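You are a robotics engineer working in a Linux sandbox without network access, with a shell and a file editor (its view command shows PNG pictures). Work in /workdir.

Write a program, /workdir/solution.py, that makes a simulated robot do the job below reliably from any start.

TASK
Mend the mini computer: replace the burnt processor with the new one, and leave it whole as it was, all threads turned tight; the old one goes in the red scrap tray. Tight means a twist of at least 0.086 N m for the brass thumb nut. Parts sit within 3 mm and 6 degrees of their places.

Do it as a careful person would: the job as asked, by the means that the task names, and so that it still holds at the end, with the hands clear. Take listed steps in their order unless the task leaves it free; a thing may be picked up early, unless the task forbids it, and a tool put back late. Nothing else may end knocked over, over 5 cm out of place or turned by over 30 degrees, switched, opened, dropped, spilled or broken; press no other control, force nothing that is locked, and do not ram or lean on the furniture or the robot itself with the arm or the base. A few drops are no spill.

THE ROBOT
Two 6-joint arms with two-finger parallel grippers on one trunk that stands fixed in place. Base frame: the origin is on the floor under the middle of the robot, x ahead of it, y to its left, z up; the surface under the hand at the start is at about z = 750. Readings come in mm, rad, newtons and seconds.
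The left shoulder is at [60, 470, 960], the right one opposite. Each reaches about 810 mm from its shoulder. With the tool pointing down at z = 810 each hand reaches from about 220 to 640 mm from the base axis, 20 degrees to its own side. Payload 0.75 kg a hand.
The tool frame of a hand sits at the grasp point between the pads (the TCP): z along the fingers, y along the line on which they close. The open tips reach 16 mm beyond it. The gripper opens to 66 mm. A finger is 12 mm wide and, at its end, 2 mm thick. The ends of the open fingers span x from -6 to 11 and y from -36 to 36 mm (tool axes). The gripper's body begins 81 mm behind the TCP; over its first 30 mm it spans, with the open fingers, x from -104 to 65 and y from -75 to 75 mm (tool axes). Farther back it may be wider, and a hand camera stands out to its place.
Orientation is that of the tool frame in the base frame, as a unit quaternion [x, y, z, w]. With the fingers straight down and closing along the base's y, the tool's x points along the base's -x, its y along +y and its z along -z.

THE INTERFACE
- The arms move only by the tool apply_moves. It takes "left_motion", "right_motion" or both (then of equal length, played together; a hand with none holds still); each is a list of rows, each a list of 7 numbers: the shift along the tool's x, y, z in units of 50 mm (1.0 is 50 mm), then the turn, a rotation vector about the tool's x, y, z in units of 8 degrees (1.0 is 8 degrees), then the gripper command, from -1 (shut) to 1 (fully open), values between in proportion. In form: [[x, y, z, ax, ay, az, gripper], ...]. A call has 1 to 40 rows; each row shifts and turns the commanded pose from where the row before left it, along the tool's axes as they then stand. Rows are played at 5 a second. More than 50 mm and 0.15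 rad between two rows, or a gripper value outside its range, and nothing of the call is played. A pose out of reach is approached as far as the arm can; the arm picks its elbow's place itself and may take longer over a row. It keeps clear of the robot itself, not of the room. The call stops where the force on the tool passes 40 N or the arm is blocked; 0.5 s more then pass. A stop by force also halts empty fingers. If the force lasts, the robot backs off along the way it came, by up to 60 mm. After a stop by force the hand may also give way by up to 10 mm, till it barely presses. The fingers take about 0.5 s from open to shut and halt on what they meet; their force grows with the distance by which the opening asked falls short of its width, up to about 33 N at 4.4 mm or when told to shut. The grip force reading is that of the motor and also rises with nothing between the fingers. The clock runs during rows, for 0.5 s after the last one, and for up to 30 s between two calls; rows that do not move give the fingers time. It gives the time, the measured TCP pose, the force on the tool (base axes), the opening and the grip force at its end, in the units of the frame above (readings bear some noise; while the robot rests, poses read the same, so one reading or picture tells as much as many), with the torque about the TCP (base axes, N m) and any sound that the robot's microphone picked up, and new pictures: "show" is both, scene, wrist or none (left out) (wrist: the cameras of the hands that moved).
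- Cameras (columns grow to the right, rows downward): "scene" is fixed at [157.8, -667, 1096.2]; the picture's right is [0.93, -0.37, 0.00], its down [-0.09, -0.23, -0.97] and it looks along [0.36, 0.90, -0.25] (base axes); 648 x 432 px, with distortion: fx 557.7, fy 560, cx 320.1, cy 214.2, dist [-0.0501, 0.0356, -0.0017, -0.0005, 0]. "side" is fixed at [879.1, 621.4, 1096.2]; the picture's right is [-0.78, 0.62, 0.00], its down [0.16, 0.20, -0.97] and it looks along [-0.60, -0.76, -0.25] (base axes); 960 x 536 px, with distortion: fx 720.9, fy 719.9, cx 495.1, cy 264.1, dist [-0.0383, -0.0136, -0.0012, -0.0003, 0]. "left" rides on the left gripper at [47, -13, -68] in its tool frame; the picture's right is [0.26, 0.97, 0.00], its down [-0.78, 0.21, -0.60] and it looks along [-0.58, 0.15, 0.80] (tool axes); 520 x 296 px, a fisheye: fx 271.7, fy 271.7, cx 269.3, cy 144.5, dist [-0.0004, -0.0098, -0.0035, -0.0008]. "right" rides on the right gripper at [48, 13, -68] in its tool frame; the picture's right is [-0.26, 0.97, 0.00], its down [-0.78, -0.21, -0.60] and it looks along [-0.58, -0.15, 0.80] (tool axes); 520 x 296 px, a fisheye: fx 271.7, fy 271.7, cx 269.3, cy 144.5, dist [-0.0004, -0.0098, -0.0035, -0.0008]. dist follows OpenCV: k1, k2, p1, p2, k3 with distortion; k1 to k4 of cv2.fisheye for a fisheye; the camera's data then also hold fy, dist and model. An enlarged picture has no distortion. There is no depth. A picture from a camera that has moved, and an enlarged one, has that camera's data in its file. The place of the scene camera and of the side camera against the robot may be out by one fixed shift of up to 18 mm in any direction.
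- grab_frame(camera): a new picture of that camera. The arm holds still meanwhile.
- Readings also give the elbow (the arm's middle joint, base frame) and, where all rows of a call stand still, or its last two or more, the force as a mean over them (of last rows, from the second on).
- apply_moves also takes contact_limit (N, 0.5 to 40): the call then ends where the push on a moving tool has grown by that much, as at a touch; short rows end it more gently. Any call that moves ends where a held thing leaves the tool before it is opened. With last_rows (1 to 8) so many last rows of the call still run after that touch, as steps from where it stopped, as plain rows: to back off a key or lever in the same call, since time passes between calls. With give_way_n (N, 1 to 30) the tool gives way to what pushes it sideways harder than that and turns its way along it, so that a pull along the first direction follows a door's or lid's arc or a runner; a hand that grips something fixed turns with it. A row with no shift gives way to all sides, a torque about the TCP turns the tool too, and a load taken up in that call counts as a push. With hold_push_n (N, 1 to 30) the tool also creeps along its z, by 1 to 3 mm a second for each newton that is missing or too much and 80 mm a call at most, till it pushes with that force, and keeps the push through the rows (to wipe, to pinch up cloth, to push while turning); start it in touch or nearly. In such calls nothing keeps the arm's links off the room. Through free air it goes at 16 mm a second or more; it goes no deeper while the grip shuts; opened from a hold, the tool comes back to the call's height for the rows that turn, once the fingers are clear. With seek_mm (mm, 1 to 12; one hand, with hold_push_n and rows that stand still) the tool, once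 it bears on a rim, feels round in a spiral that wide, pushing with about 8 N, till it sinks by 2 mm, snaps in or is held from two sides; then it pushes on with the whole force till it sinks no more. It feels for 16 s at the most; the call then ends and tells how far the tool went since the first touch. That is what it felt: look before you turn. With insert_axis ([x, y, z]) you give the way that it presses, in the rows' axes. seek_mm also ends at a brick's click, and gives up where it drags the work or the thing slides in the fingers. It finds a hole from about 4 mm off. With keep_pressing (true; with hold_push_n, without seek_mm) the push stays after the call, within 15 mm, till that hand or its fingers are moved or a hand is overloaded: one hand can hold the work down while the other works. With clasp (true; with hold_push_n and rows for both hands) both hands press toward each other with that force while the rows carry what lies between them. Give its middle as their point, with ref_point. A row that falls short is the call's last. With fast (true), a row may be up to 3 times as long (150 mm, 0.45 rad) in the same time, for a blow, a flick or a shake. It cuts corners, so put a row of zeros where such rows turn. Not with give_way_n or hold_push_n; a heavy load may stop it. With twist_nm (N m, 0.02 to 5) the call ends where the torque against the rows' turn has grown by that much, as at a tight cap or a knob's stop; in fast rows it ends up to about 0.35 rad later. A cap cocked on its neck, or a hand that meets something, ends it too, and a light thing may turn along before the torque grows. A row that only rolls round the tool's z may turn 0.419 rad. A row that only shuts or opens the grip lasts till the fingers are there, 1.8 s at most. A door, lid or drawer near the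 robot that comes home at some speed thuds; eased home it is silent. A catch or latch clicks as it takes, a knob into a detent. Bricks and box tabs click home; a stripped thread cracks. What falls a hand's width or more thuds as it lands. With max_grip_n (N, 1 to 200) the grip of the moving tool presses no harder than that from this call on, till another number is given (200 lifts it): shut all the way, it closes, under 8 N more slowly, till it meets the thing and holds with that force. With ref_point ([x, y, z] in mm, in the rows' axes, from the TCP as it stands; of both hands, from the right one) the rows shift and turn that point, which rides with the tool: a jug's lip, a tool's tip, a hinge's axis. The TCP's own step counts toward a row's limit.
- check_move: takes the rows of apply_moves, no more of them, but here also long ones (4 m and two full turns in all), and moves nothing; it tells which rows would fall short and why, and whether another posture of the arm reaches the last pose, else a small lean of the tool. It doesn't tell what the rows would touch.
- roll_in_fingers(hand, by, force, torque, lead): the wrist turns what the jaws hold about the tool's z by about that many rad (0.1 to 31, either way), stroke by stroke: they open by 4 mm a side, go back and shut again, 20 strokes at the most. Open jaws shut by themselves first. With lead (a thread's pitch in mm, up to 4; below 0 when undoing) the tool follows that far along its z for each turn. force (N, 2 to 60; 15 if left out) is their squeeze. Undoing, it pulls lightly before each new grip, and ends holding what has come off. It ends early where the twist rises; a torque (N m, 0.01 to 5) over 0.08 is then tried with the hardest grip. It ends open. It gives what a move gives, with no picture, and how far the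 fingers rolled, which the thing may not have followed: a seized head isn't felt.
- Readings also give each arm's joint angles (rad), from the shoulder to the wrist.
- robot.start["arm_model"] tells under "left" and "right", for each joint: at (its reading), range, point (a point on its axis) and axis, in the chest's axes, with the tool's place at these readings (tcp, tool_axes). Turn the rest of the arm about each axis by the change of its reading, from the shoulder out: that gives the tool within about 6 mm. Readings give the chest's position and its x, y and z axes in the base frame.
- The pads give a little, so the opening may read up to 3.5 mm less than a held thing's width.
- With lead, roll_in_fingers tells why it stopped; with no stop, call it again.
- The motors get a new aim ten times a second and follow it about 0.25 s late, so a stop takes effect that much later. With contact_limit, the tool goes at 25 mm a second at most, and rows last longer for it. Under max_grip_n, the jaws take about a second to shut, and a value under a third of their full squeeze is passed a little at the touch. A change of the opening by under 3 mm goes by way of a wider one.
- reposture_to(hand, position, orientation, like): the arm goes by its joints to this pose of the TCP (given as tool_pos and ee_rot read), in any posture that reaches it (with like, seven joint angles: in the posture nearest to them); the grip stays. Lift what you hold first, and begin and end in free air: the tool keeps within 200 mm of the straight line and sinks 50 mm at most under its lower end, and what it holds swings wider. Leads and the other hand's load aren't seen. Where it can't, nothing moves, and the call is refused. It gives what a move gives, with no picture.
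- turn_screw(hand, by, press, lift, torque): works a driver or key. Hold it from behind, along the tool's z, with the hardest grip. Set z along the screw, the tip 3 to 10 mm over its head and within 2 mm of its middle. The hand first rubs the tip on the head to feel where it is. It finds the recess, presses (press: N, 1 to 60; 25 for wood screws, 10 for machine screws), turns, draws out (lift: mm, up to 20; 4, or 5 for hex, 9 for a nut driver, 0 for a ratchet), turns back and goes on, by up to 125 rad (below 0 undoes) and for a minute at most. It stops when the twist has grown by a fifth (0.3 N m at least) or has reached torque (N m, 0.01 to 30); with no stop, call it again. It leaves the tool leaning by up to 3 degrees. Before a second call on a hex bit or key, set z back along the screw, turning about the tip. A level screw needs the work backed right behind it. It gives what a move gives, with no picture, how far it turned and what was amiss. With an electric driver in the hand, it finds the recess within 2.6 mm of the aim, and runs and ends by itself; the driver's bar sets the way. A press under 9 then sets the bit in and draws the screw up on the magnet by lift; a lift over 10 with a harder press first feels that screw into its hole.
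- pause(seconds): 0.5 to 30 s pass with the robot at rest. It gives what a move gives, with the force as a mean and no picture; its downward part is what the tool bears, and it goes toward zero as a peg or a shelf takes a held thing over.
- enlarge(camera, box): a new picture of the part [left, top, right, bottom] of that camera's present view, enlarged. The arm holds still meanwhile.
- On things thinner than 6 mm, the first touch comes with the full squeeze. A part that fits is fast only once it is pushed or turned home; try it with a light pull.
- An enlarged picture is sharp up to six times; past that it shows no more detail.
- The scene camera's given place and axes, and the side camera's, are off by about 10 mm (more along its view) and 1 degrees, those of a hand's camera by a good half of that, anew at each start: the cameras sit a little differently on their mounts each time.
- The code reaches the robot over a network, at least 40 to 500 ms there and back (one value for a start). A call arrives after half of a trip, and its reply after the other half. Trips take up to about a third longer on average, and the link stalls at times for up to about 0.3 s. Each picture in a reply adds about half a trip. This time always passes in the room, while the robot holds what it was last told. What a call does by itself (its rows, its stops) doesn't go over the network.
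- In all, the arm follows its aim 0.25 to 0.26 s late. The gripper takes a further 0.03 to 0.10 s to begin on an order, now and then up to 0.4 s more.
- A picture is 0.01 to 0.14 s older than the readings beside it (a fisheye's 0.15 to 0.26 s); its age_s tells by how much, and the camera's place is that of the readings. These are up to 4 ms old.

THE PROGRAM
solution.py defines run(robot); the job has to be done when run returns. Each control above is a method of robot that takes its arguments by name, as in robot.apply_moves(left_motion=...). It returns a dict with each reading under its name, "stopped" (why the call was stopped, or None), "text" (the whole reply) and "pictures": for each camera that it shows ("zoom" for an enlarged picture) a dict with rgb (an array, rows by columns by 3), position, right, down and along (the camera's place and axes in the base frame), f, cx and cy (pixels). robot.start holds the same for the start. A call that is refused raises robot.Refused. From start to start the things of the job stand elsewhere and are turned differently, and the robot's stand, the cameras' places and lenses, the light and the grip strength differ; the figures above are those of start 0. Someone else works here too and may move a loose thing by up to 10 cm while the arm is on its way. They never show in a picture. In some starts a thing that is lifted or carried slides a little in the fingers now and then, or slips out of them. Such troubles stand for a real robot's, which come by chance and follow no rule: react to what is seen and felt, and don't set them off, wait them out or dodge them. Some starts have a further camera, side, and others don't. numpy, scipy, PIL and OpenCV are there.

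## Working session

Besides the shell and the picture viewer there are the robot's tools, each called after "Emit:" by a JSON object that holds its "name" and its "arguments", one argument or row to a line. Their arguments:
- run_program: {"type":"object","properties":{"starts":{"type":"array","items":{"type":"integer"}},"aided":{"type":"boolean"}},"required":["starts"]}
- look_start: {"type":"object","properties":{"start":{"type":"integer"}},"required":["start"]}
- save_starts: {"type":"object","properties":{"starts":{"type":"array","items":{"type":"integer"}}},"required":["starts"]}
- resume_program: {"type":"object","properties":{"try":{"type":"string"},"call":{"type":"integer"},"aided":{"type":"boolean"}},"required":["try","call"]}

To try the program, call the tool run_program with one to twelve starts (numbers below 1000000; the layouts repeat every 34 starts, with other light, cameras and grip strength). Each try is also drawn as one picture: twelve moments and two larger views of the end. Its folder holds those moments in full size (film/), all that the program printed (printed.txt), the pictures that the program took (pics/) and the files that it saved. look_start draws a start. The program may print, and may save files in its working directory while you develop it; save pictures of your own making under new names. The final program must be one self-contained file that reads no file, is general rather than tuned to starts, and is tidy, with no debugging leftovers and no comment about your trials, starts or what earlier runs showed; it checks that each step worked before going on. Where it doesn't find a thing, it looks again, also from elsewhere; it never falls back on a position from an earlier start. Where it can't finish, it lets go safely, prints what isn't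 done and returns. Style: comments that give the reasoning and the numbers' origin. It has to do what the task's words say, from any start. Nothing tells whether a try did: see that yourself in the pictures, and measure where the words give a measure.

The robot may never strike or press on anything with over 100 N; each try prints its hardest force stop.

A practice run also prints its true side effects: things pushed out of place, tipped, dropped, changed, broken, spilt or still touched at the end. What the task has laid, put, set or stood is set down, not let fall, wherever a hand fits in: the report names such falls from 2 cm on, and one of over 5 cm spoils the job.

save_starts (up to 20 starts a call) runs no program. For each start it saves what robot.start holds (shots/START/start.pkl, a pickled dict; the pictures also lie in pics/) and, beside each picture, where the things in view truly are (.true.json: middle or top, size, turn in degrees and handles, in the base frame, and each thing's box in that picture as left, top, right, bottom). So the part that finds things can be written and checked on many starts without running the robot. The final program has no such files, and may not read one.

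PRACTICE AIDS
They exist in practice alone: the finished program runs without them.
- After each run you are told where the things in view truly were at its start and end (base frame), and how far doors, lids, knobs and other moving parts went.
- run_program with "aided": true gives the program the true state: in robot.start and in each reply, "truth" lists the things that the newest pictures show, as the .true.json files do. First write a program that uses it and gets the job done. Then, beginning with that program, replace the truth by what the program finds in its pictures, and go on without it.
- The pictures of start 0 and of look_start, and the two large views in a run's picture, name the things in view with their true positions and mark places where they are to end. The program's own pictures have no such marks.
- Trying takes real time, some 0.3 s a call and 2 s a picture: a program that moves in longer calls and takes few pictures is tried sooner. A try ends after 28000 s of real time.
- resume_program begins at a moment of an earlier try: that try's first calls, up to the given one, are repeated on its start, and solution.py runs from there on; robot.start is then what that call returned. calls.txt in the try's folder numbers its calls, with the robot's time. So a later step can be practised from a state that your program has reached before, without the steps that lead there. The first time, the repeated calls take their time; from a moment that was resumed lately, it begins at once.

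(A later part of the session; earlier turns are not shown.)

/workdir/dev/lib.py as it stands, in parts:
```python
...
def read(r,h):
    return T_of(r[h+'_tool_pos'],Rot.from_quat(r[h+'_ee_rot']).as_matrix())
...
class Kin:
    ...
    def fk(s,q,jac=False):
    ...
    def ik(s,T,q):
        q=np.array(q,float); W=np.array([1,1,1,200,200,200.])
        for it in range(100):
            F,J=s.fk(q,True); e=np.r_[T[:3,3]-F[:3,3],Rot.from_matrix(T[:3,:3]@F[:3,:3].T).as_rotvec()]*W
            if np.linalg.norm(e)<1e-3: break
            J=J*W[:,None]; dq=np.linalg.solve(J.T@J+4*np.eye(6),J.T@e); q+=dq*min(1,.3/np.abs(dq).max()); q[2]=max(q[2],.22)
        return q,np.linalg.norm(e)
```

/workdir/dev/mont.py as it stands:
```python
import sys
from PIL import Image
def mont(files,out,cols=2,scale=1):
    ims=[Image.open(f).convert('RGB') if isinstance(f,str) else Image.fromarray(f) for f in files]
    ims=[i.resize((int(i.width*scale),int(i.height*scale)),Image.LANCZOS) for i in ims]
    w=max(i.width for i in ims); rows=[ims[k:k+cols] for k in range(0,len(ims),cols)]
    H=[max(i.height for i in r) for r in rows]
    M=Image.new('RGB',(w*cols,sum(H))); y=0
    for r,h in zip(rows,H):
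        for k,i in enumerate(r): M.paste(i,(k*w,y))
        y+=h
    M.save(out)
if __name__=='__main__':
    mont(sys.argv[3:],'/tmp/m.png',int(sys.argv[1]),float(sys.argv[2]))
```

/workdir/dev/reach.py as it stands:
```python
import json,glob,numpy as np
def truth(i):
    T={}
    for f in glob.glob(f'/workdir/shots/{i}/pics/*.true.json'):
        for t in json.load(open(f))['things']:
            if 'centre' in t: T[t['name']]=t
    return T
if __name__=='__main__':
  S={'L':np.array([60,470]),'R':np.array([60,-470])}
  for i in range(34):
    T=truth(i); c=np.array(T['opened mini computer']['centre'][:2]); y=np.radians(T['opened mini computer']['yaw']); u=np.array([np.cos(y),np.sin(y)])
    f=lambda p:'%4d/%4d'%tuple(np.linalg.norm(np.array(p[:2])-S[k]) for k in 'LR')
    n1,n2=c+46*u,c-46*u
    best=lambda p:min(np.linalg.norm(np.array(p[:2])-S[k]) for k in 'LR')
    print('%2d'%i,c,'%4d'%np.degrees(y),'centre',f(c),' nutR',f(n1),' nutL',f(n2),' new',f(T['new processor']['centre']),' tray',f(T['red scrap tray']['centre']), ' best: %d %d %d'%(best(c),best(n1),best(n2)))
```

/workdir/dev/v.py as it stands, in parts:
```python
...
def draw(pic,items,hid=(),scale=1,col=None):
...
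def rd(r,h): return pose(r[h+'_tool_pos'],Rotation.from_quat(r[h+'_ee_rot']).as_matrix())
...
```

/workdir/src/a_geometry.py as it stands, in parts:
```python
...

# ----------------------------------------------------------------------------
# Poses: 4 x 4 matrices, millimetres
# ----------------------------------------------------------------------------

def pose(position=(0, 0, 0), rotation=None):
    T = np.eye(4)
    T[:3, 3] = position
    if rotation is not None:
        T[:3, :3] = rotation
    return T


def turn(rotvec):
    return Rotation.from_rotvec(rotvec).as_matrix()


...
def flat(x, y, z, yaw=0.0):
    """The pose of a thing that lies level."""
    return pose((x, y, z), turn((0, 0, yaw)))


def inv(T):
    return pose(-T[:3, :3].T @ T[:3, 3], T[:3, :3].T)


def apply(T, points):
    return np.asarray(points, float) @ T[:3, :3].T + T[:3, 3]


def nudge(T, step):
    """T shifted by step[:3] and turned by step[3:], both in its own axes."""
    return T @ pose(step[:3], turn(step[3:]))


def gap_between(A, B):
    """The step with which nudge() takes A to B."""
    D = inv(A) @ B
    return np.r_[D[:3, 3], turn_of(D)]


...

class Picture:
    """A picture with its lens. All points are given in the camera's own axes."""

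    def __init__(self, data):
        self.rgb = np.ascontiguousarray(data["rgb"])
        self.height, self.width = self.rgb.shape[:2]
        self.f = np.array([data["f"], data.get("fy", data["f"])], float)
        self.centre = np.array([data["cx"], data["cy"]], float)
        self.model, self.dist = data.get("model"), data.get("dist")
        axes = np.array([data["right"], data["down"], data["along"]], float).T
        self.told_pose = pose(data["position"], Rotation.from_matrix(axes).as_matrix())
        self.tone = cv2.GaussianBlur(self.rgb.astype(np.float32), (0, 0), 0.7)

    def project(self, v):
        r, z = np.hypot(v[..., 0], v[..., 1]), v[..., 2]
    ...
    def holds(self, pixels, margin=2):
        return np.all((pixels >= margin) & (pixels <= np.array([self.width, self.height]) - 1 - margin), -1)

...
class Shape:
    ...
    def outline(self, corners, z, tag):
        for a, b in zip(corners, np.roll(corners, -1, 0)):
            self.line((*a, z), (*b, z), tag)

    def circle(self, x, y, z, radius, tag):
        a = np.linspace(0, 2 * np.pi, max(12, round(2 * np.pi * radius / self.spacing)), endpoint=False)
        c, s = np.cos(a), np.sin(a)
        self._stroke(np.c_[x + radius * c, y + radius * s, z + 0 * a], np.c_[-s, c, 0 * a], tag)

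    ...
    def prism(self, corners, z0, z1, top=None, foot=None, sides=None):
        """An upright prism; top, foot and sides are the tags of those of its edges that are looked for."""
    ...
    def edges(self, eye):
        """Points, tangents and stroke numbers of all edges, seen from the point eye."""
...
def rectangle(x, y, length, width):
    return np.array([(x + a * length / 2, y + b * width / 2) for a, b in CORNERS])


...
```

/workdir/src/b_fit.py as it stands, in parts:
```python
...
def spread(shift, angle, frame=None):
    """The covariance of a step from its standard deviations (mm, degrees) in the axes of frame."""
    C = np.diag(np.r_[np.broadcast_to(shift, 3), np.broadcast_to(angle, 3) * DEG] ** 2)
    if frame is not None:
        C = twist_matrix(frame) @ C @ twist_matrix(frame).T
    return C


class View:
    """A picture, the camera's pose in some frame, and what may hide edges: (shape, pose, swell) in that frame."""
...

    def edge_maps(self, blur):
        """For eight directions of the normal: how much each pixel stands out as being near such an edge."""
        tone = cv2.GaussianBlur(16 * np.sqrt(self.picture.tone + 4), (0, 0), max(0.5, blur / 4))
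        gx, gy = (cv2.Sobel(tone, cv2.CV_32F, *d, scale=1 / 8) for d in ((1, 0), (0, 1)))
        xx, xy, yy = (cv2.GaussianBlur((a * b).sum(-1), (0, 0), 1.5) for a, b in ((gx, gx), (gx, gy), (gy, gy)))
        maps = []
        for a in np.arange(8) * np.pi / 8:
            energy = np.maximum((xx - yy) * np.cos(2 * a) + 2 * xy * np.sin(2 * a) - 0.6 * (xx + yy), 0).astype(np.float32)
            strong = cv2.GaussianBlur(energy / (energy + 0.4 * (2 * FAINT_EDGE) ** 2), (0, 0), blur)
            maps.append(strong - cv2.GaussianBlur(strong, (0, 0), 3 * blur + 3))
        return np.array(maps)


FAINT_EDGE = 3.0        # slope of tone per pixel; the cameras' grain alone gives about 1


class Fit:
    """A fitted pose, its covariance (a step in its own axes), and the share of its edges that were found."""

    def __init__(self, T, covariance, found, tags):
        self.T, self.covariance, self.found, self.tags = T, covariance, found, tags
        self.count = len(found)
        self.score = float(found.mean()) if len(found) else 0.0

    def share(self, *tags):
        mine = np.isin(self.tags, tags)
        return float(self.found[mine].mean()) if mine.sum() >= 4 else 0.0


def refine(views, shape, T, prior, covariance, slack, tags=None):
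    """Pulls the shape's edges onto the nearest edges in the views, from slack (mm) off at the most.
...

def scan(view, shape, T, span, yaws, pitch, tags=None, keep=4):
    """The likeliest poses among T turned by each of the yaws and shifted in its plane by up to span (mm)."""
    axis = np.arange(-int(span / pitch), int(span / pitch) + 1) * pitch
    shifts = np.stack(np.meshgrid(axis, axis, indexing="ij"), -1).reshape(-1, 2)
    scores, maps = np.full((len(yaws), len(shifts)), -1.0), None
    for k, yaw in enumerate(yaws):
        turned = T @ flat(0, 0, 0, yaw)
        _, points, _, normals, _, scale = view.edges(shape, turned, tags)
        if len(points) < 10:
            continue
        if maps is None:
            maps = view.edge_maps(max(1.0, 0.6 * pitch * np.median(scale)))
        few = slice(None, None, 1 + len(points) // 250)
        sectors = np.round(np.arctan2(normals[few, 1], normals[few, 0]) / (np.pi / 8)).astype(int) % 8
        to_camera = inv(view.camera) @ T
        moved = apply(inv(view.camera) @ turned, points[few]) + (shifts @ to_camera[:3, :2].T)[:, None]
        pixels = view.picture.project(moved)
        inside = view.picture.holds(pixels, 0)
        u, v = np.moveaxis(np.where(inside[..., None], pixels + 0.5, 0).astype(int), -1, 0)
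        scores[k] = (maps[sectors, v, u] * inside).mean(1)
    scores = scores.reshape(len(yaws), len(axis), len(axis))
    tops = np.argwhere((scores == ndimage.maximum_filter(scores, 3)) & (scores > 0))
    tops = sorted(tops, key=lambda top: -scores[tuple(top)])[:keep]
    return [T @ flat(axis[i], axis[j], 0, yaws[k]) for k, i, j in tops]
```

Emit:
{"name": "run_program", "arguments": {
  "starts": [33,4,13],
  "aided": true
}}

```text
start 33: the program ran to its end; ended at 93 s after 63 calls; force stops 0; side effects: none; picture: runs/008_start33/film.png
truly, at the start (base frame, mm): opened mini computer middle [383.0, 124.0, 787.0], turned -66.0 degrees; new processor middle [319.0, 329.0, 764.0], turned -94.0 degrees; finned heat sink middle [383.0, 124.0, 786.0], turned -66.0 degrees; blue clamp bar middle [383.0, 124.0, 800.0], turned -66.0 degrees; fan bracket middle [383.0, 124.0, 814.0], turned -66.0 degrees; red scrap tray top [415.0, -60.0, 754.0], turned -90.0 degrees; red scrap tray middle [415.0, -60.0, 761.0], turned -90.0 degrees; chip rest middle [319.0, 329.0, 756.0], turned -94.0 degrees; kitchen scale tare button middle [584.0, -90.0, 769.0], slid to -0.0 (shut 0.0, open 2.0); microfibre cloth middle [613.0, 238.0, 753.0]; laptop bottom cover middle [610.0, 543.0, 752.0], turned -95.0 degrees; kitchen scale middle [670.0, -35.0, 759.0], turned -90.0 degrees; steel screw dish middle [750.0, 300.0, 765.0], turned -90.0 degrees
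truly, at the end (base frame, mm): opened mini computer middle [383.0, 124.0, 787.0], turned -66.0 degrees; new processor middle [319.0, 329.0, 764.0], turned -94.0 degrees; finned heat sink middle [383.0, 124.0, 786.0], turned -66.0 degrees; blue clamp bar middle [383.0, 124.0, 800.0], turned -66.0 degrees; fan bracket middle [383.0, 124.0, 814.0], turned -66.0 degrees; red scrap tray top [415.0, -60.0, 754.0], turned -90.0 degrees; chip rest middle [319.0, 329.0, 756.0], turned -94.0 degrees; red scrap tray middle [415.0, -60.0, 761.0], turned -90.0 degrees; microfibre cloth middle [613.0, 238.0, 753.0]
truly, parts that move: kitchen scale tare button slides from 0 (shut) to 2 (open) mm: -0 at the start, -0 to -0 on the way, -0 at the end
 0.13] F [8.9, -6.6, -1.9] [0.22, 0.2, -0.01] gap 65.7 0.0 None
 33.7 [375.4, 171.3, 919.7] err [-1.8  1.4  0.2] [ 0.18 -0.44  0.29] F [-8.9, 9.9, -1.7] [-0.3, -0.13, 0.05] gap 65.7 0.0 None
 36.5 [304.0, 249.7, 894.2] err [ 1.5  0.1 -3.1] [ 0.6  -0.11 -0.26] F [8.7, -7.5, -2.0] [0.24, 0.23, -0.03] gap 65.7 0.0 None
 39.2 [283.3, 143.0, 936.0] err [-0.2  3.9 -1.5] [ 0.37 -0.81 -0.45] F [-5.8, 7.7, -1.0] [-0.14, -0.28, -0.04] gap 65.7 0.2 None
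 43.1 [394.5, 238.1, 919.0] err [-2.7  1.9  0.3] [ 0.2  -0.2   0.32] F [-11.0, 4.8, -0.5] [-0.21, -0.21, 0.12] gap 65.7 0.1 None
 48.6 [330.2, 111.1, 925.7] err [-0.2  2.8 -0.4] [ 0.36 -0.36 -0.08] F [-7.7, 8.6, -1.3] [-0.23, -0.02, 0.06] gap 65.7 0.0 None
 52.1 [262.4, 195.3, 906.7] err [ 3.5  0.3 -4.6] [ 0.51 -0.47  0.58] F [7.0, -9.5, -4.2] [-0.32, -0.18, 0.08] gap 65.7 0.0 None
 54.5 [340.2, 141.0, 944.3] err [-1.7  2.4 -1.3] [ 0.32 -0.32 -0.23] F [-7.5, 8.3, -2.0] [-0.26, -0.12, 0.06] gap 65.7 0.0 None
 56.6 [277.2, 254.8, 929.6] err [ 2.  -1.3 -1.9] [ 0.86 -0.19  0.13] F [5.6, -6.5, 0.4] [0.27, 0.17, -0.05] gap 65.7 0.1 None
 60.0 [281.4, 105.4, 944.8] err [-0.3  4.3 -2.2] [ 0.72 -0.77 -0.36] F [-6.4, 10.2, -1.7] [-0.17, -0.27, -0.02] gap 65.7 0.1 None
 61.6 [293.2, 90.0, 925.9] err [-0.9  4.5 -2.2] [ 0.54 -0.4  -0.4 ] F [-7.7, 10.8, -2.9] [-0.27, -0.07, 0.08] gap 65.7 0.1 None
 64.7 [285.7, 217.9, 940.0] err [ 0.4 -0.4 -2.5] [0.97 0.03 0.38] F [6.8, -8.8, 0.5] [0.15, 0.28, 0.06] gap 65.7 0.1 None
 69.0 [385.8, 174.0, 923.1] err [-1.4  1.2  0. ] [ 0.3  -0.18  0.35] F [-9.8, 9.3, -2.1] [-0.32, -0.15, 0.01] gap 65.7 0.1 None
 71.3 [378.0, 268.5, 926.2] err [ 1.  -1.5 -3.2] [ 0.61  0.42 -0.44] F [9.5, -7.3, 0.0] [0.09, 0.23, 0.06] gap 65.7 0.1 None
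 76.9 [251.3, 249.7, 998.1] err [ 1.3 -0.3 -1.9] [ 0.36 -0.38 -0.01] F [4.2, -6.5, -0.1] [-0.28, 0.12, -0.17] gap 65.7 0.0 None
 78.9 [250.4, 250.1, 998.2] err [ 0.4  0.1 -1.8] [ 0.62 -0.38 -0.05] F [3.2, -5.4, -0.8] [-0.27, 0.1, -0.16] gap 32.9 0.0 None
 81.0 [250.6, 250.5, 998.4] err [ 0.6  0.5 -1.6] [ 0.62 -0.53 -0.05] F [2.8, -5.3, -1.8] [-0.28, 0.1, -0.13] gap 9.7 0.0 None
 86.8 [248.8, -299.3, 1000.6] err [-1.2  0.7  0.6] [ 0.65 -0.17 -0.16] F [3.9, 2.4, -0.5] [0.27, 0.08, 0.1] gap 66.0 0.2 None
 88.6 [248.7, -299.4, 1000.7] err [-1.3  0.6  0.7] [ 0.76 -0.17 -0.12] F [1.6, 6.7, 2.6] [-0.18, 0.15, -0.19] gap 32.7 0.2 None
 90.5 [248.6, -299.9, 1000.3] err [-1.4  0.1  0.3] [ 0.68 -0.17 -0.26] F [1.5, 0.6, -1.5] [0.14, -0.15, 0.16] gap 9.8 0.1 None
140.53886461257935

start 4: the program ran to its end; ended at 76 s after 63 calls; force stops 0; side effects: none; picture: runs/008_start4/film.png
truly, at the start (base frame, mm): opened mini computer middle [425.0, 152.0, 787.0], turned -79.0 degrees; new processor middle [322.0, 311.0, 764.0], turned -119.0 degrees; finned heat sink middle [425.0, 152.0, 786.0], turned -79.0 degrees; blue clamp bar middle [425.0, 152.0, 800.0], turned -79.0 degrees; fan bracket middle [425.0, 152.0, 814.0], turned -79.0 degrees; red scrap tray top [415.0, -60.0, 754.0], turned -90.0 degrees; red scrap tray middle [415.0, -60.0, 761.0], turned -90.0 degrees; chip rest middle [322.0, 311.0, 756.0], turned -119.0 degrees; kitchen scale tare button middle [584.0, -90.0, 769.0], slid to -0.0 (shut 0.0, open 2.0); microfibre cloth middle [613.0, 238.0, 753.0]; kitchen scale middle [670.0, -35.0, 759.0], turned -90.0 degrees; laptop bottom cover middle [610.0, 543.0, 752.0], turned -95.0 degrees
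truly, at the end (base frame, mm): opened mini computer middle [425.0, 152.0, 787.0], turned -79.0 degrees; new processor middle [322.0, 311.0, 764.0], turned -119.0 degrees; finned heat sink middle [425.0, 152.0, 786.0], turned -79.0 degrees; blue clamp bar middle [425.0, 152.0, 800.0], turned -79.0 degrees; fan bracket middle [425.0, 152.0, 814.0], turned -79.0 degrees; red scrap tray top [415.0, -60.0, 754.0], turned -90.0 degrees; chip rest middle [322.0, 311.0, 756.0], turned -119.0 degrees; red scrap tray middle [415.0, -60.0, 761.0], turned -90.0 degrees; microfibre cloth middle [613.0, 238.0, 753.0]
truly, parts that move: kitchen scale tare button slides from 0 (shut) to 2 (open) mm: -0 at the start, -0 to -0 on the way, -0 at the end; fume fan switch slides from 0 (shut) to 12 (open) mm: 0 at the start, 0 to 0 on the way, 0 at the end
 -0.08] F [10.5, -5.1, -2.4] [0.17, 0.15, 0.0] gap 65.7 0.1 None
 28.4 [417.0, 199.4, 919.6] err [-2.2  1.5  0.1] [0.   0.15 0.31] F [-10.2, 8.3, -1.5] [-0.2, -0.05, 0.01] gap 65.7 0.0 None
 30.6 [346.4, 276.1, 895.2] err [ 1.9 -1.5 -2.1] [ 0.53  0.19 -0.69] F [9.0, -6.3, -2.2] [0.16, 0.09, -0.09] gap 65.7 0.1 None
 32.9 [325.7, 170.5, 936.9] err [ 0.2  3.4 -0.6] [ 0.34 -0.22 -0.38] F [-7.4, 7.5, -1.8] [-0.11, -0.23, 0.01] gap 65.7 0.0 None
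 36.2 [437.2, 264.1, 919.4] err [-2.  -0.1  0.7] [0.23 0.13 0.22] F [-12.3, 5.3, -1.3] [-0.14, -0.13, 0.05] gap 65.7 0.1 None
 41.1 [371.5, 139.4, 921.3] err [-0.9  3.1 -4.8] [ 0.87  0.47 -0.14] F [-4.2, 5.2, -3.2] [-0.21, -0.14, -0.01] gap 65.7 0.1 None
 44.1 [302.7, 221.5, 908.2] err [ 1.8 -1.5 -3.1] [ 0.4  -0.08  0.06] F [8.6, -7.9, -2.1] [-0.15, -0.19, 0.03] gap 65.7 0.0 None
 45.9 [381.6, 167.9, 945.3] err [-2.3  1.3 -0.3] [ 0.25  0.02 -0.49] F [-10.2, 8.8, -2.6] [-0.14, -0.17, 0.01] gap 65.7 0.1 None
 47.5 [319.1, 283.1, 931.3] err [ 1.9 -1.  -0.2] [ 0.55  0.27 -0.16] F [8.6, -6.2, -0.6] [0.19, 0.11, -0.06] gap 65.7 0.1 None
 50.2 [324.6, 133.0, 946.2] err [ 0.9  3.9 -0.8] [ 0.61 -0.32 -0.23] F [-8.6, 9.3, -2.8] [-0.09, -0.25, -0.03] gap 65.7 0.0 None
 51.2 [336.4, 117.2, 927.2] err [ 0.3  3.7 -0.9] [ 0.42  0.04 -0.14] F [-9.1, 10.6, -2.9] [-0.18, -0.08, 0.03] gap 65.7 0.1 None
 54.0 [328.2, 244.2, 939.6] err [ 0.9 -2.1 -2.9] [ 0.6   0.35 -0.1 ] F [8.9, -7.7, 0.9] [0.09, 0.17, 0.07] gap 65.7 0.1 None
 57.6 [428.2, 203.0, 923.9] err [-1.   2.2  0.8] [ 0.35 -0.04  0.61] F [-12.3, 8.9, -1.6] [-0.24, -0.11, 0.06] gap 65.7 0.1 None
 59.3 [420.1, 296.0, 925.6] err [ 1.1 -2.  -3.8] [ 0.46  0.91 -0.18] F [11.1, -7.0, -0.5] [0.0, 0.18, 0.07] gap 65.7 0.0 None
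 64.1 [250.7, 251.7, 997.6] err [ 0.7  1.7 -2.4] [ 0.62 -0.17 -0.05] F [1.6, 0.1, -2.6] [-0.21, 0.09, -0.11] gap 65.7 0.0 None
 65.5 [250.7, 251.4, 997.7] err [ 0.7  1.4 -2.3] [ 0.47 -0.17  0.03] F [-1.0, -2.9, 0.0] [0.21, 0.09, 0.17] gap 33.3 0.2 None
 67.0 [250.8, 251.2, 998.3] err [ 0.8  1.2 -1.7] [ 0.44 -0.28  0.14] F [0.7, 1.3, -1.6] [-0.24, 0.07, -0.12] gap 10.1 0.1 None
 71.4 [249.9, -299.6, 1000.2] err [-0.1  0.4  0.2] [ 0.62 -0.02 -0.05] F [4.9, 6.7, 1.0] [0.26, 0.13, 0.09] gap 66.0 0.0 None
 72.9 [249.4, -300.1, 1000.3] err [-0.6 -0.1  0.3] [ 0.51 -0.02 -0.08] F [3.6, 3.4, -0.2] [0.27, 0.07, 0.1] gap 33.1 0.0 None
 74.3 [249.7, -300.3, 1000.4] err [-0.3 -0.3  0.4] [ 0.58 -0.17 -0.3 ] F [2.6, 6.2, 2.8] [-0.15, 0.18, -0.13] gap 10.1 0.1 None
125.6349892616272

start 13: the program ran to its end; ended at 75 s after 63 calls; force stops 0; side effects: none; picture: runs/008_start13/film.png
truly, at the start (base frame, mm): opened mini computer middle [374.0, 102.0, 787.0], turned -87.0 degrees; new processor middle [400.0, 277.0, 764.0], turned -118.0 degrees; finned heat sink middle [374.0, 102.0, 786.0], turned -87.0 degrees; blue clamp bar middle [374.0, 102.0, 800.0], turned -87.0 degrees; fan bracket middle [374.0, 102.0, 814.0], turned -87.0 degrees; red scrap tray top [378.0, -58.0, 754.0], turned -179.0 degrees; red scrap tray middle [378.0, -58.0, 761.0], turned -179.0 degrees; chip rest middle [400.0, 277.0, 756.0], turned -118.0 degrees; kitchen scale tare button middle [584.0, -190.0, 769.0], slid to -0.0 (shut 0.0, open 2.0); microfibre cloth middle [613.0, 138.0, 753.0]; kitchen scale middle [670.0, -135.0, 759.0], turned -90.0 degrees
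truly, at the end (base frame, mm): opened mini computer middle [374.0, 102.0, 787.0], turned -87.0 degrees; new processor middle [400.0, 277.0, 764.0], turned -118.0 degrees; finned heat sink middle [374.0, 102.0, 786.0], turned -87.0 degrees; blue clamp bar middle [374.0, 102.0, 800.0], turned -87.0 degrees; fan bracket middle [374.0, 102.0, 814.0], turned -87.0 degrees; red scrap tray top [378.0, -58.0, 754.0], turned -179.0 degrees; chip rest middle [400.0, 277.0, 756.0], turned -118.0 degrees; red scrap tray middle [378.0, -58.0, 761.0], turned -179.0 degrees; kitchen scale tare button middle [584.0, -190.0, 769.0], slid to -0.0 (shut 0.0, open 2.0)
truly, parts that move: kitchen scale tare button slides from 0 (shut) to 2 (open) mm: -0 at the start, -0 to -0 on the way, -0 at the end
0] err [ 0.8 -3.  -5. ] [0.26 0.3  0.17] F [8.1, -6.6, -0.9] [0.23, 0.17, 0.02] gap 65.9 0.2 None
 27.7 [368.0, 149.9, 920.2] err [-0.2  2.   0.7] [-0.1  -0.09  0.46] F [-8.4, 9.0, -1.8] [-0.29, -0.19, -0.01] gap 65.9 0.0 None
 30.1 [295.1, 227.8, 895.8] err [ 1.6  0.2 -1.5] [ 0.46  0.37 -0.03] F [7.4, -6.7, -1.8] [0.22, 0.32, 0.0] gap 65.9 0.0 None
 32.2 [275.4, 121.0, 939.6] err [0.9 3.9 2.1] [ 0.2  -0.39  0.09] F [-5.5, 9.5, -1.9] [-0.17, -0.29, -0.03] gap 65.9 0.0 None
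 35.5 [388.2, 213.8, 919.4] err [-0.  -0.4  0.7] [-0.1   0.02  0.41] F [-10.4, 6.6, -2.1] [-0.27, -0.23, 0.08] gap 65.9 0.1 None
 40.2 [321.3, 88.8, 926.0] err [-0.1  2.5 -0.1] [ 0.31 -0.14 -0.21] F [-6.3, 8.1, -1.0] [-0.17, -0.04, 0.0] gap 65.9 0.0 None
 43.2 [251.2, 171.3, 907.8] err [ 1.3 -1.7 -3.5] [0.22 0.03 0.43] F [7.2, -8.9, -3.1] [-0.31, -0.2, 0.05] gap 65.9 0.0 None
 44.9 [332.3, 117.5, 945.7] err [-0.6  0.9  0.1] [ 0.26  0.03 -0.25] F [-7.8, 9.5, -2.7] [-0.27, -0.15, 0.05] gap 65.9 0.0 None
 46.4 [266.4, 232.5, 929.9] err [ 0.2 -1.6 -1.6] [0.32 0.02 0.33] F [5.8, -6.8, 1.1] [0.24, 0.2, -0.06] gap 65.9 0.0 None
 49.2 [275.2, 82.4, 949.1] err [2.5 3.3 2.1] [ 0.27 -0.41 -0.34] F [-6.7, 10.9, -2.3] [-0.26, -0.28, 0.01] gap 65.9 0.0 None
 50.2 [286.0, 66.4, 929.8] err [0.9 2.9 1.7] [ 0.1  -0.06 -0.12] F [-6.1, 11.4, -2.0] [-0.28, -0.09, 0.08] gap 65.9 0.2 None
 52.7 [276.7, 194.2, 939.8] err [ 0.4 -2.1 -2.7] [0.69 0.33 0.24] F [5.7, -9.6, 0.4] [0.19, 0.24, 0.08] gap 65.9 0.1 None
 56.2 [377.4, 151.6, 924.2] err [-0.8  0.8  1.1] [0.17 0.02 0.21] F [-10.3, 9.1, -1.4] [-0.26, -0.12, 0.05] gap 65.9 0.1 None
 57.8 [369.2, 246.3, 923.2] err [ 1.2 -1.7 -6.2] [ 0.28  0.76 -0.11] F [9.6, -7.7, -0.5] [0.14, 0.28, 0.08] gap 65.9 0.1 None
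 62.8 [251.6, 250.0, 999.6] err [ 1.6  0.  -0.4] [ 0.36  0.09 -0.01] F [2.7, -1.7, -2.5] [-0.3, 0.06, -0.16] gap 65.9 0.0 None
 64.1 [252.2, 249.6, 1000.3] err [ 2.2 -0.4  0.3] [ 0.18 -0.38  0.18] F [2.1, -5.2, 1.0] [0.1, 0.08, 0.11] gap 32.9 0.1 None
 65.4 [252.0, 249.7, 1000.2] err [ 2.  -0.3  0.2] [ 0.18 -0.28  0.18] F [1.8, -4.6, 0.6] [0.13, -0.12, 0.03] gap 10.0 0.0 None
 70.5 [251.3, -298.6, 1000.2] err [1.3 1.4 0.2] [ 0.91 -0.17  0.17] F [4.6, 6.1, 1.7] [0.24, 0.1, 0.1] gap 66.1 0.0 None
 71.8 [251.2, -298.8, 1000.1] err [1.2 1.2 0.1] [ 0.83 -0.17  0.02] F [2.2, 6.0, 0.7] [0.14, -0.08, 0.09] gap 32.7 0.0 None
 73.2 [251.1, -298.9, 999.9] err [ 1.1  1.1 -0.1] [ 0.83 -0.17  0.02] F [4.3, 5.1, 1.1] [0.24, -0.05, 0.18] gap 10.4 0.1 None
126.15128588676453
```

```bash
cd /workdir; ls runs; tail -qn1 runs/*start{33,4,13}/printed.txt
```

```text
003_start0
004_start0
005_start0
006_start0
007_start0
008_start13
008_start33
008_start4
140.53886461257935
125.6349892616272
126.15128588676453
```

```bash
cd /workdir; cat > dev/m0.py <<'E'
from geomfit import *
def closed():
    c=Shape(2)
    c.outline(rectangle(0,0,170,136),21.9,'rim'); c.outline(rectangle(0,0,163.5,129.5),21.9,'rimin'); c.outline(rectangle(0,0,170,136),0,'foot')
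    for s in(-1,1):
        c.prism(rectangle(s*83.4,0,3.2,136),0,21.9); c.prism(rectangle(0,s*66.4,170,3.2),0,21.9)
    c.prism(rectangle(0,0,170,136),0,5)
    for a,b in CORNERS: c.rod(a*75,b*22,3.7,24,66,sides='post')
    c.outline(rectangle(0,0,161.8,57),68.9,'plate');c.outline(rectangle(0,0,161.8,57),67,'platefoot'); c.circle(0,0,68.9,26.3,'fan'); c.circle(0,0,66.4,8.5,'hub')
    c.prism(rectangle(0,0,52,52),57,65.5)
    for s in(-1,1): c.prism(rectangle(s*53.95,0,53.9,57),67,68.9); c.prism(rectangle(0,s*27.5,54,2),67,68.9)
    return c
E
cat > /tmp/t2.py <<'E'
import sys; sys.path.insert(0,'/workdir/dev')
from m0 import *
from reach import truth
import lib
from scipy.optimize import least_squares
al=closed(); D={}
for st in (33,4,13):
    L=pickle.load(open(f'/workdir/runs/008_start{st}/log.pkl','rb')); t=truth(st)['opened mini computer']; C=flat(*t['centre'][:2],750,t['yaw']*DEG)
    data=[]
    for l in L:
        if not l['tag'].startswith('kin'): continue
        p=Picture(l['pic']); v=View(p,p.told_pose)
        H=scan(v,al,C,45,np.arange(-9,10,3)*DEG,3)
        F=[refine([v],al,T,C,spread(15,4,inv(C)@p.told_pose)+spread(3,1),5) for T in H]; F.sort(key=lambda f:-f.score)
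        f=refine([v],al,F[0].T,C,spread(100,20),1)
        data.append((l['r'],p.told_pose,inv(p.told_pose)@f.T,f.score,f.covariance))
    print(st,np.array([d[3] for d in data])); D[st]=(C,data)
pickle.dump(D,open('/tmp/kin.pkl','wb'))
E
python3 /tmp/t2.py
cat > /tmp/t3.py <<'E'
import sys; sys.path.insert(0,'/workdir/dev')
from v import *
import lib
from scipy.optimize import least_squares
D=pickle.load(open('/tmp/kin.pkl','rb'))
for st,(C,data) in D.items():
    K=lib.Kin(pickle.load(open(f'/workdir/shots/{st}/start.pkl','rb')),'left')
    data=[d for d in data if d[3]>.6]
    pre=[]
    for r,told,Tco,sc,cov in data:
        T=rd(r,'left'); q,_=K.ik(T,np.array(r['left_joint angles'])[K.k]); F,J=K.fk(q,True)
        # gravity lever of the wrist+hand on each joint
        _,Jw=K.fk(q,True); lever=np.array([J[2,j]+np.cross(J[3:,j],-130*F[:3,2])[2] for j in range(6)])/500
        Jm=J.copy(); Jm[:3]/=1000; tau=Jm.T@np.r_[r['left_force'],r['left_torque']]
        pre.append((q,inv(T)@told,Tco,lever,tau))
    def res(x,mode,out=False):
        R=[];Cw=nudge(C,np.r_[x[12:15],0,0,x[15]])
        for q,X,Tco,lever,tau in pre:
            dq=x[:6]+(mode>0)*x[16:22]*lever+(mode>1)*x[22:28]*np.tanh(tau/np.array([.2,1,1,.1,.5,.03]))
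            tool=K.fk(q+dq); true=Cw@inv(Tco)@inv(nudge(X,x[6:12]))
            e=gap_between(tool,true); e=np.r_[tool[:3,:3]@e[:3],tool[:3,:3]@e[3:]]
            R.append(e*[1,1,1,1/DEG,1/DEG,1/DEG])
        R=np.array(R)
        if out: return R
        return np.r_[(R/[.5,.5,.5,.15,.15,.15]).ravel(),x/np.r_[[.05]*6,[6]*3,[.015]*3,.3,.3,.3,.005,[.05]*12]]
    for mode in (0,1,2):
        r=least_squares(res,np.zeros(28),args=(mode,),x_scale='jac'); x=r.x; R=res(x,mode,True)
        print(st,mode,'rms',R.std(0),'dq',x[:6]/DEG,'X',x[6:9],x[9:12]/DEG,'\n     k',x[16:22]/DEG,'b',x[22:]/DEG)
E
python3 /tmp/t3.py
```

```text
33 [0.57 0.58 0.61 0.83 0.58 0.92 0.59 0.82 0.62 0.84 0.81 0.77 0.46 0.4  0.73 0.43 0.74 0.5  0.7  0.69 0.78 0.52]
4 [0.54 0.92 0.56 0.6  0.88 0.64 0.34 0.5  0.46 0.49 0.81 0.48 0.9  0.47 0.41 0.52 0.85 0.45 0.51 0.73 0.42 0.91]
13 [0.92 0.91 0.88 0.54 0.85 0.86 0.86 0.89 0.54 0.94 0.82 0.71 0.87 0.8  0.48 0.84 0.75 0.75 0.72 0.65 0.89 0.87]
33 0 rms [0.89 0.93 0.97 0.46 0.59 0.07] dq [ 1.86  1.65 -1.63 -5.82  1.16 -3.3 ] X [-2.66  0.45 -5.34] [ 0.28 -0.59 -0.07] 
     k [0. 0. 0. 0. 0. 0.] b [0. 0. 0. 0. 0. 0.]
33 1 rms [0.83 0.78 0.39 0.43 0.65 0.06] dq [ 1.8   3.36 -2.17 -5.79  0.68 -3.21] X [-2.65  2.36 -8.35] [ 0.17 -0.62 -0.01] 
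     k [ 0.    1.45 -1.09 -1.43  2.41 -0.  ] b [0. 0. 0. 0. 0. 0.]
33 2 rms [0.78 0.64 0.46 0.44 0.6  0.12] dq [ 1.8   2.98 -2.92 -5.86  0.79 -3.32] X [-2.7   1.75 -7.84] [ 0.22 -0.61 -0.05] 
     k [-0.    1.03 -2.18 -0.45  0.15  0.  ] b [-0.11  0.14 -0.21  0.11  0.26 -0.02]
4 0 rms [1.96 1.33 3.74 0.31 0.52 0.58] dq [-0.08 -0.59 -0.07  1.12 -0.43  0.86] X [ 1.18  1.02 21.66] [0.2  0.69 0.41] 
     k [0. 0. 0. 0. 0. 0.] b [0. 0. 0. 0. 0. 0.]
4 1 rms [1.94 1.28 3.69 0.33 0.52 0.56] dq [-0.08  0.65 -1.09  1.14 -0.89  0.77] X [ 1.2   2.89 19.07] [0.15 0.68 0.43] 
     k [-0.    1.04 -2.13 -0.94  5.84  0.01] b [0. 0. 0. 0. 0. 0.]
4 2 rms [1.98 0.89 2.27 0.47 0.57 0.55] dq [-0.12  1.84 -2.45  1.21 -1.    0.9 ] X [ 1.04  2.72 18.67] [0.06 0.74 0.54] 
     k [-0.    2.54 -4.97 -0.19  5.73  0.01] b [ 0.08  0.28  0.48  0.22 -0.51  0.05]
13 0 rms [0.78 1.43 1.12 0.14 0.12 0.38] dq [ 0.03 -0.5   0.75  1.73 -2.12 -1.12] X [-0.77  1.54  0.66] [-0.58  0.04  0.2 ] 
     k [0. 0. 0. 0. 0. 0.] b [0. 0. 0. 0. 0. 0.]
13 1 rms [0.73 1.3  0.85 0.19 0.17 0.38] dq [ 0.01 -1.84 -0.97  1.73 -1.78 -1.16] X [-0.76 -0.1   2.84] [-0.5   0.03  0.21] 
     k [-0.   -1.06 -3.1  -5.7  -1.4  -0.  ] b [0. 0. 0. 0. 0. 0.]
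13 2 rms [0.75 1.02 0.88 0.13 0.14 0.37] dq [ 0.   -1.3   1.37  1.75 -1.78 -1.23] X [-0.57  0.05  2.48] [-0.51  0.03  0.23] 
     k [-0.   -0.5   1.07 -4.69 -2.4  -0.  ] b [-0.02 -0.26  0.36  0.07 -0.25 -0.11]
```

```bash
cd /workdir; python3 - <<'E'
s=open('src/b_fit.py').read()
s=s[:s.index('def scan(')]+'''def screw(steps):
    """The poses that a constant screw motion by each step leads to: turns about far axes stay exact."""
    v, w = steps[:, :3], steps[:, 3:]
    angle = np.maximum(np.linalg.norm(w, axis=1, keepdims=True), 1e-4)
    wv = np.cross(w, v)
    return turn(w), v + (1 - np.cos(angle)) / angle ** 2 * wv + (angle - np.sin(angle)) / angle ** 3 * np.cross(w, wv)


def scan(view, shape, T, covariance, tags=None, budget=20000, keep=5):
    """The likeliest poses within 3 standard deviations of T, and how far apart (mm) the tried poses lie.

    The poses tried form a grid along those directions of the uncertainty that move the edges most.
    """
    _, points, pixels, normals, rate, scale = view.edges(shape, T, tags)
    if len(points) < 10:
        return [], 0.0
    few = slice(None, None, 1 + len(points) // 160)
    points, normals, rate, scale = points[few], normals[few], rate[few], np.median(scale)
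    root = np.linalg.cholesky(covariance)
    _, effect, axes = np.linalg.svd(rate.reshape(-1, 6) @ root / np.sqrt(len(points)), full_matrices=False)
    pitch = 3.0
    while np.prod(2 * np.round(3 * effect / pitch) + 1) > budget:
        pitch *= 1.1
    counts = np.round(3 * effect / pitch).astype(int)
    grid = np.stack(np.meshgrid(*[np.arange(-n, n + 1) * pitch / e for n, e in zip(counts, effect)], indexing="ij"), -1)
    inside = np.linalg.norm(grid, axis=-1) < 3.5
    R, p = screw(grid[inside] @ axes @ root.T)
    to_camera = inv(view.camera) @ T
    moved = apply(to_camera, points @ R.transpose(0, 2, 1) + p[:, None]).astype(np.float32)
    pixels = view.picture.project(moved)
    seen = view.picture.holds(pixels, 0)
    u, v = np.moveaxis(np.where(seen[..., None], pixels + 0.5, 0).astype(int), -1, 0)
    sectors = np.round(np.arctan2(normals[:, 1], normals[:, 0]) / (np.pi / 8)).astype(int) % 8
    scores, index = np.zeros(inside.shape), np.zeros(inside.shape, int)
    scores[inside] = (view.picture.edge_maps(0.5 * pitch)[sectors, v, u] * seen).mean(1)
    index[inside] = np.arange(len(p))
    tops = np.argwhere((scores == ndimage.maximum_filter(scores, 3)) & (scores > 0))
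    tops = sorted(map(tuple, tops), key=lambda top: -scores[top])[:keep]
    return [T @ pose(p[index[top]], R[index[top]]) for top in tops], pitch / scale


def locate(views, shape, T, covariance, tags=None, budget=20000):
    """The best fit of the shape near T, however many edges of other things lie between."""
    starts, pitch = scan(views[0], shape, T, covariance, tags, budget)
    fits = [refine(views, shape, start, T, covariance, max(0.6, 1.3 * pitch), tags) for start in [T] + starts]
    most = max(1, np.median([fit.count for fit in fits]))
    best = max(fits, key=lambda fit: fit.score * min(1, fit.count / most))
    return refine(views, shape, best.T, T, covariance, 0.6, tags)
'''
i=s.index('    def edge_maps'); j=s.index('FAINT_EDGE = 3.0')
em=s[i:j]; s=s[:i].rstrip()+'\n\n\n'+s[s.index('class Fit:'):]
open('src/b_fit.py','w').write(s)
g=open('src/a_geometry.py').read()
em='''    def edge_maps(self, blur):
        """For eight directions of the normal: how much each pixel stands out as being near such an edge."""
        blur = round(blur * 2) / 2
        if blur not in self.maps:
            tone = cv2.GaussianBlur(16 * np.sqrt(self.tone + 4), (0, 0), max(0.5, blur / 5))
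            gx, gy = (cv2.Sobel(tone, cv2.CV_32F, *d, scale=1 / 8) for d in ((1, 0), (0, 1)))
            xx, xy, yy = (cv2.GaussianBlur((a * b).sum(-1), (0, 0), 1.5) for a, b in ((gx, gx), (gx, gy), (gy, gy)))
            maps = []
            for a in np.arange(8) * np.pi / 4:
                energy = np.maximum((xx - yy) * np.cos(a) + 2 * xy * np.sin(a) - 0.6 * (xx + yy), 0).astype(np.float32)
                strong = cv2.GaussianBlur(energy / (energy + 1.6 * FAINT_EDGE ** 2), (0, 0), blur)
                maps.append(strong - cv2.GaussianBlur(strong, (0, 0), 3 * blur + 3))
            self.maps[blur] = np.array(maps)
        return self.maps[blur]

'''
g=g.replace('''

# ----------------------------------------------------------------------------
# Shapes:''','\n'+em+'''
# ----------------------------------------------------------------------------
# Shapes:''').replace("(0, 0), 0.7)\n","(0, 0), 0.7)\n        self.maps = {}\n").replace("class Picture:","FAINT_EDGE = 3.0        # slope of tone per pixel; the cameras' grain alone gives about 1\n\n\nclass Picture:")
open('src/a_geometry.py','w').write(g)
s=open('/tmp/t2.py').read()
i=s.index("        H=scan"); j=s.index("        data.append")
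s=s[:i]+"""        W=inv(C)@rd(l['r'],'left')@pose((0,0,-200))
        f=locate([v],al,C,spread(9,(3.5,3.5,3.5),W)+spread(2,.5))
        f=refine([v],al,f.T,C,spread(100,20),.6)
"""+s[j:]
open('/tmp/t2.py','w').write(s)
E
time python3 /tmp/t2.py; sed -i 's/d\[3\]>.6/d[3]>.7/' /tmp/t3.py; python3 /tmp/t3.py
```

```text
33 [0.83 0.88 0.61 0.5  0.85 0.63 0.85 0.48 0.62 0.84 0.81 0.77 0.75 0.84 0.73 0.8  0.74 0.7  0.7  0.69 0.78 0.85]
4 [0.9  0.57 0.62 0.42 0.88 0.9  0.86 0.87 0.53 0.57 0.81 0.57 0.9  0.47 0.7  0.83 0.85 0.46 0.74 0.73 0.86 0.91]
13 [0.92 0.56 0.88 0.49 0.85 0.86 0.86 0.89 0.54 0.94 0.82 0.71 0.87 0.8  0.38 0.84 0.75 0.75 0.72 0.65 0.89 0.87]
33 0 rms [0.57 0.71 0.93 0.07 0.09 0.05] dq [ 1.98  1.73 -1.62 -5.98  1.12 -2.83] X [-3.15  0.94 -5.88] [ 0.25 -0.52  0.03] 
     k [0. 0. 0. 0. 0. 0.] b [0. 0. 0. 0. 0. 0.]
33 1 rms [0.53 0.63 0.58 0.12 0.14 0.04] dq [ 1.95  3.09 -1.64 -5.97  0.83 -2.81] X [-3.16  2.16 -7.7 ] [ 0.18 -0.53  0.05] 
     k [ 0.    1.23 -0.07  1.35  0.74  0.  ] b [0. 0. 0. 0. 0. 0.]
33 2 rms [0.52 0.6  0.59 0.09 0.11 0.05] dq [ 1.96  2.89 -2.45 -5.99  0.74 -2.77] X [-3.23  2.31 -7.83] [ 0.2  -0.53  0.03] 
     k [ 0.    1.   -1.6   0.91  0.58  0.  ] b [ 0.03  0.13 -0.16  0.01  0.17 -0.  ]
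4 0 rms [1.3  1.44 1.15 0.25 0.21 0.51] dq [ 0.1  -0.51  0.26  0.65 -1.09  0.83] X [ 3.22  1.7  22.19] [0.26 0.15 0.06] 
     k [0. 0. 0. 0. 0. 0.] b [0. 0. 0. 0. 0. 0.]
4 1 rms [1.18 1.33 0.96 0.28 0.24 0.51] dq [ 0.1  -1.15 -2.67  0.62 -0.97  0.84] X [ 3.14  0.9  23.13] [0.32 0.11 0.04] 
     k [-0.   -0.48 -5.35 -1.8  -2.63  0.01] b [0. 0. 0. 0. 0. 0.]
4 2 rms [1.08 0.97 1.06 0.2  0.14 0.46] dq [ 0.09  0.61 -1.04  0.65 -1.69  0.8 ] X [ 3.2   3.17 19.35] [0.27 0.07 0.08] 
     k [ 0.    1.17 -3.31  1.52 -1.28  0.  ] b [ 0.06 -0.42  0.56  0.1  -0.41  0.24]
13 0 rms [0.76 1.36 1.17 0.15 0.11 0.36] dq [ 0.04 -0.64  0.86  1.72 -2.11 -1.06] X [-0.75  1.23  1.18] [-0.59  0.06  0.17] 
     k [0. 0. 0. 0. 0. 0.] b [0. 0. 0. 0. 0. 0.]
13 1 rms [0.72 1.23 0.88 0.19 0.16 0.36] dq [ 0.02 -1.99 -0.62  1.71 -1.81 -1.07] X [-0.75 -0.24  3.14] [-0.51  0.03  0.16] 
     k [-0.   -1.11 -2.66 -3.89 -1.91 -0.  ] b [0. 0. 0. 0. 0. 0.]
13 2 rms [0.72 1.04 0.89 0.15 0.14 0.35] dq [ 0.01 -1.57  1.41  1.72 -1.74 -1.11] X [-0.62 -0.23  3.01] [-0.52  0.03  0.19] 
     k [ 0.   -0.69  1.06 -3.75 -2.78 -0.  ] b [-0.02 -0.23  0.32  0.04 -0.23 -0.15]
real	0m30.634s
user	0m29.837s
sys	0m0.940s
```

```bash
cd /workdir; cat > /tmp/t4.py <<'E'
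import sys; sys.path.insert(0,'/workdir/dev')
from m0 import *
D=pickle.load(open('/tmp/kin.pkl','rb')); al=closed(); ims=[]
for st,ks in ((13,(1,3,14)),(4,(3,13,17))):
    L=[l for l in pickle.load(open(f'/workdir/runs/008_start{st}/log.pkl','rb')) if l['tag'].startswith('kin')]
    for k in ks: ims.append(draw(Picture(L[k]['pic']),[(al,D[st][1][k][2])]))
mont(ims,'/tmp/m.png',3,.8)
E
python3 /tmp/t4.py
```

```text
(no output)
```

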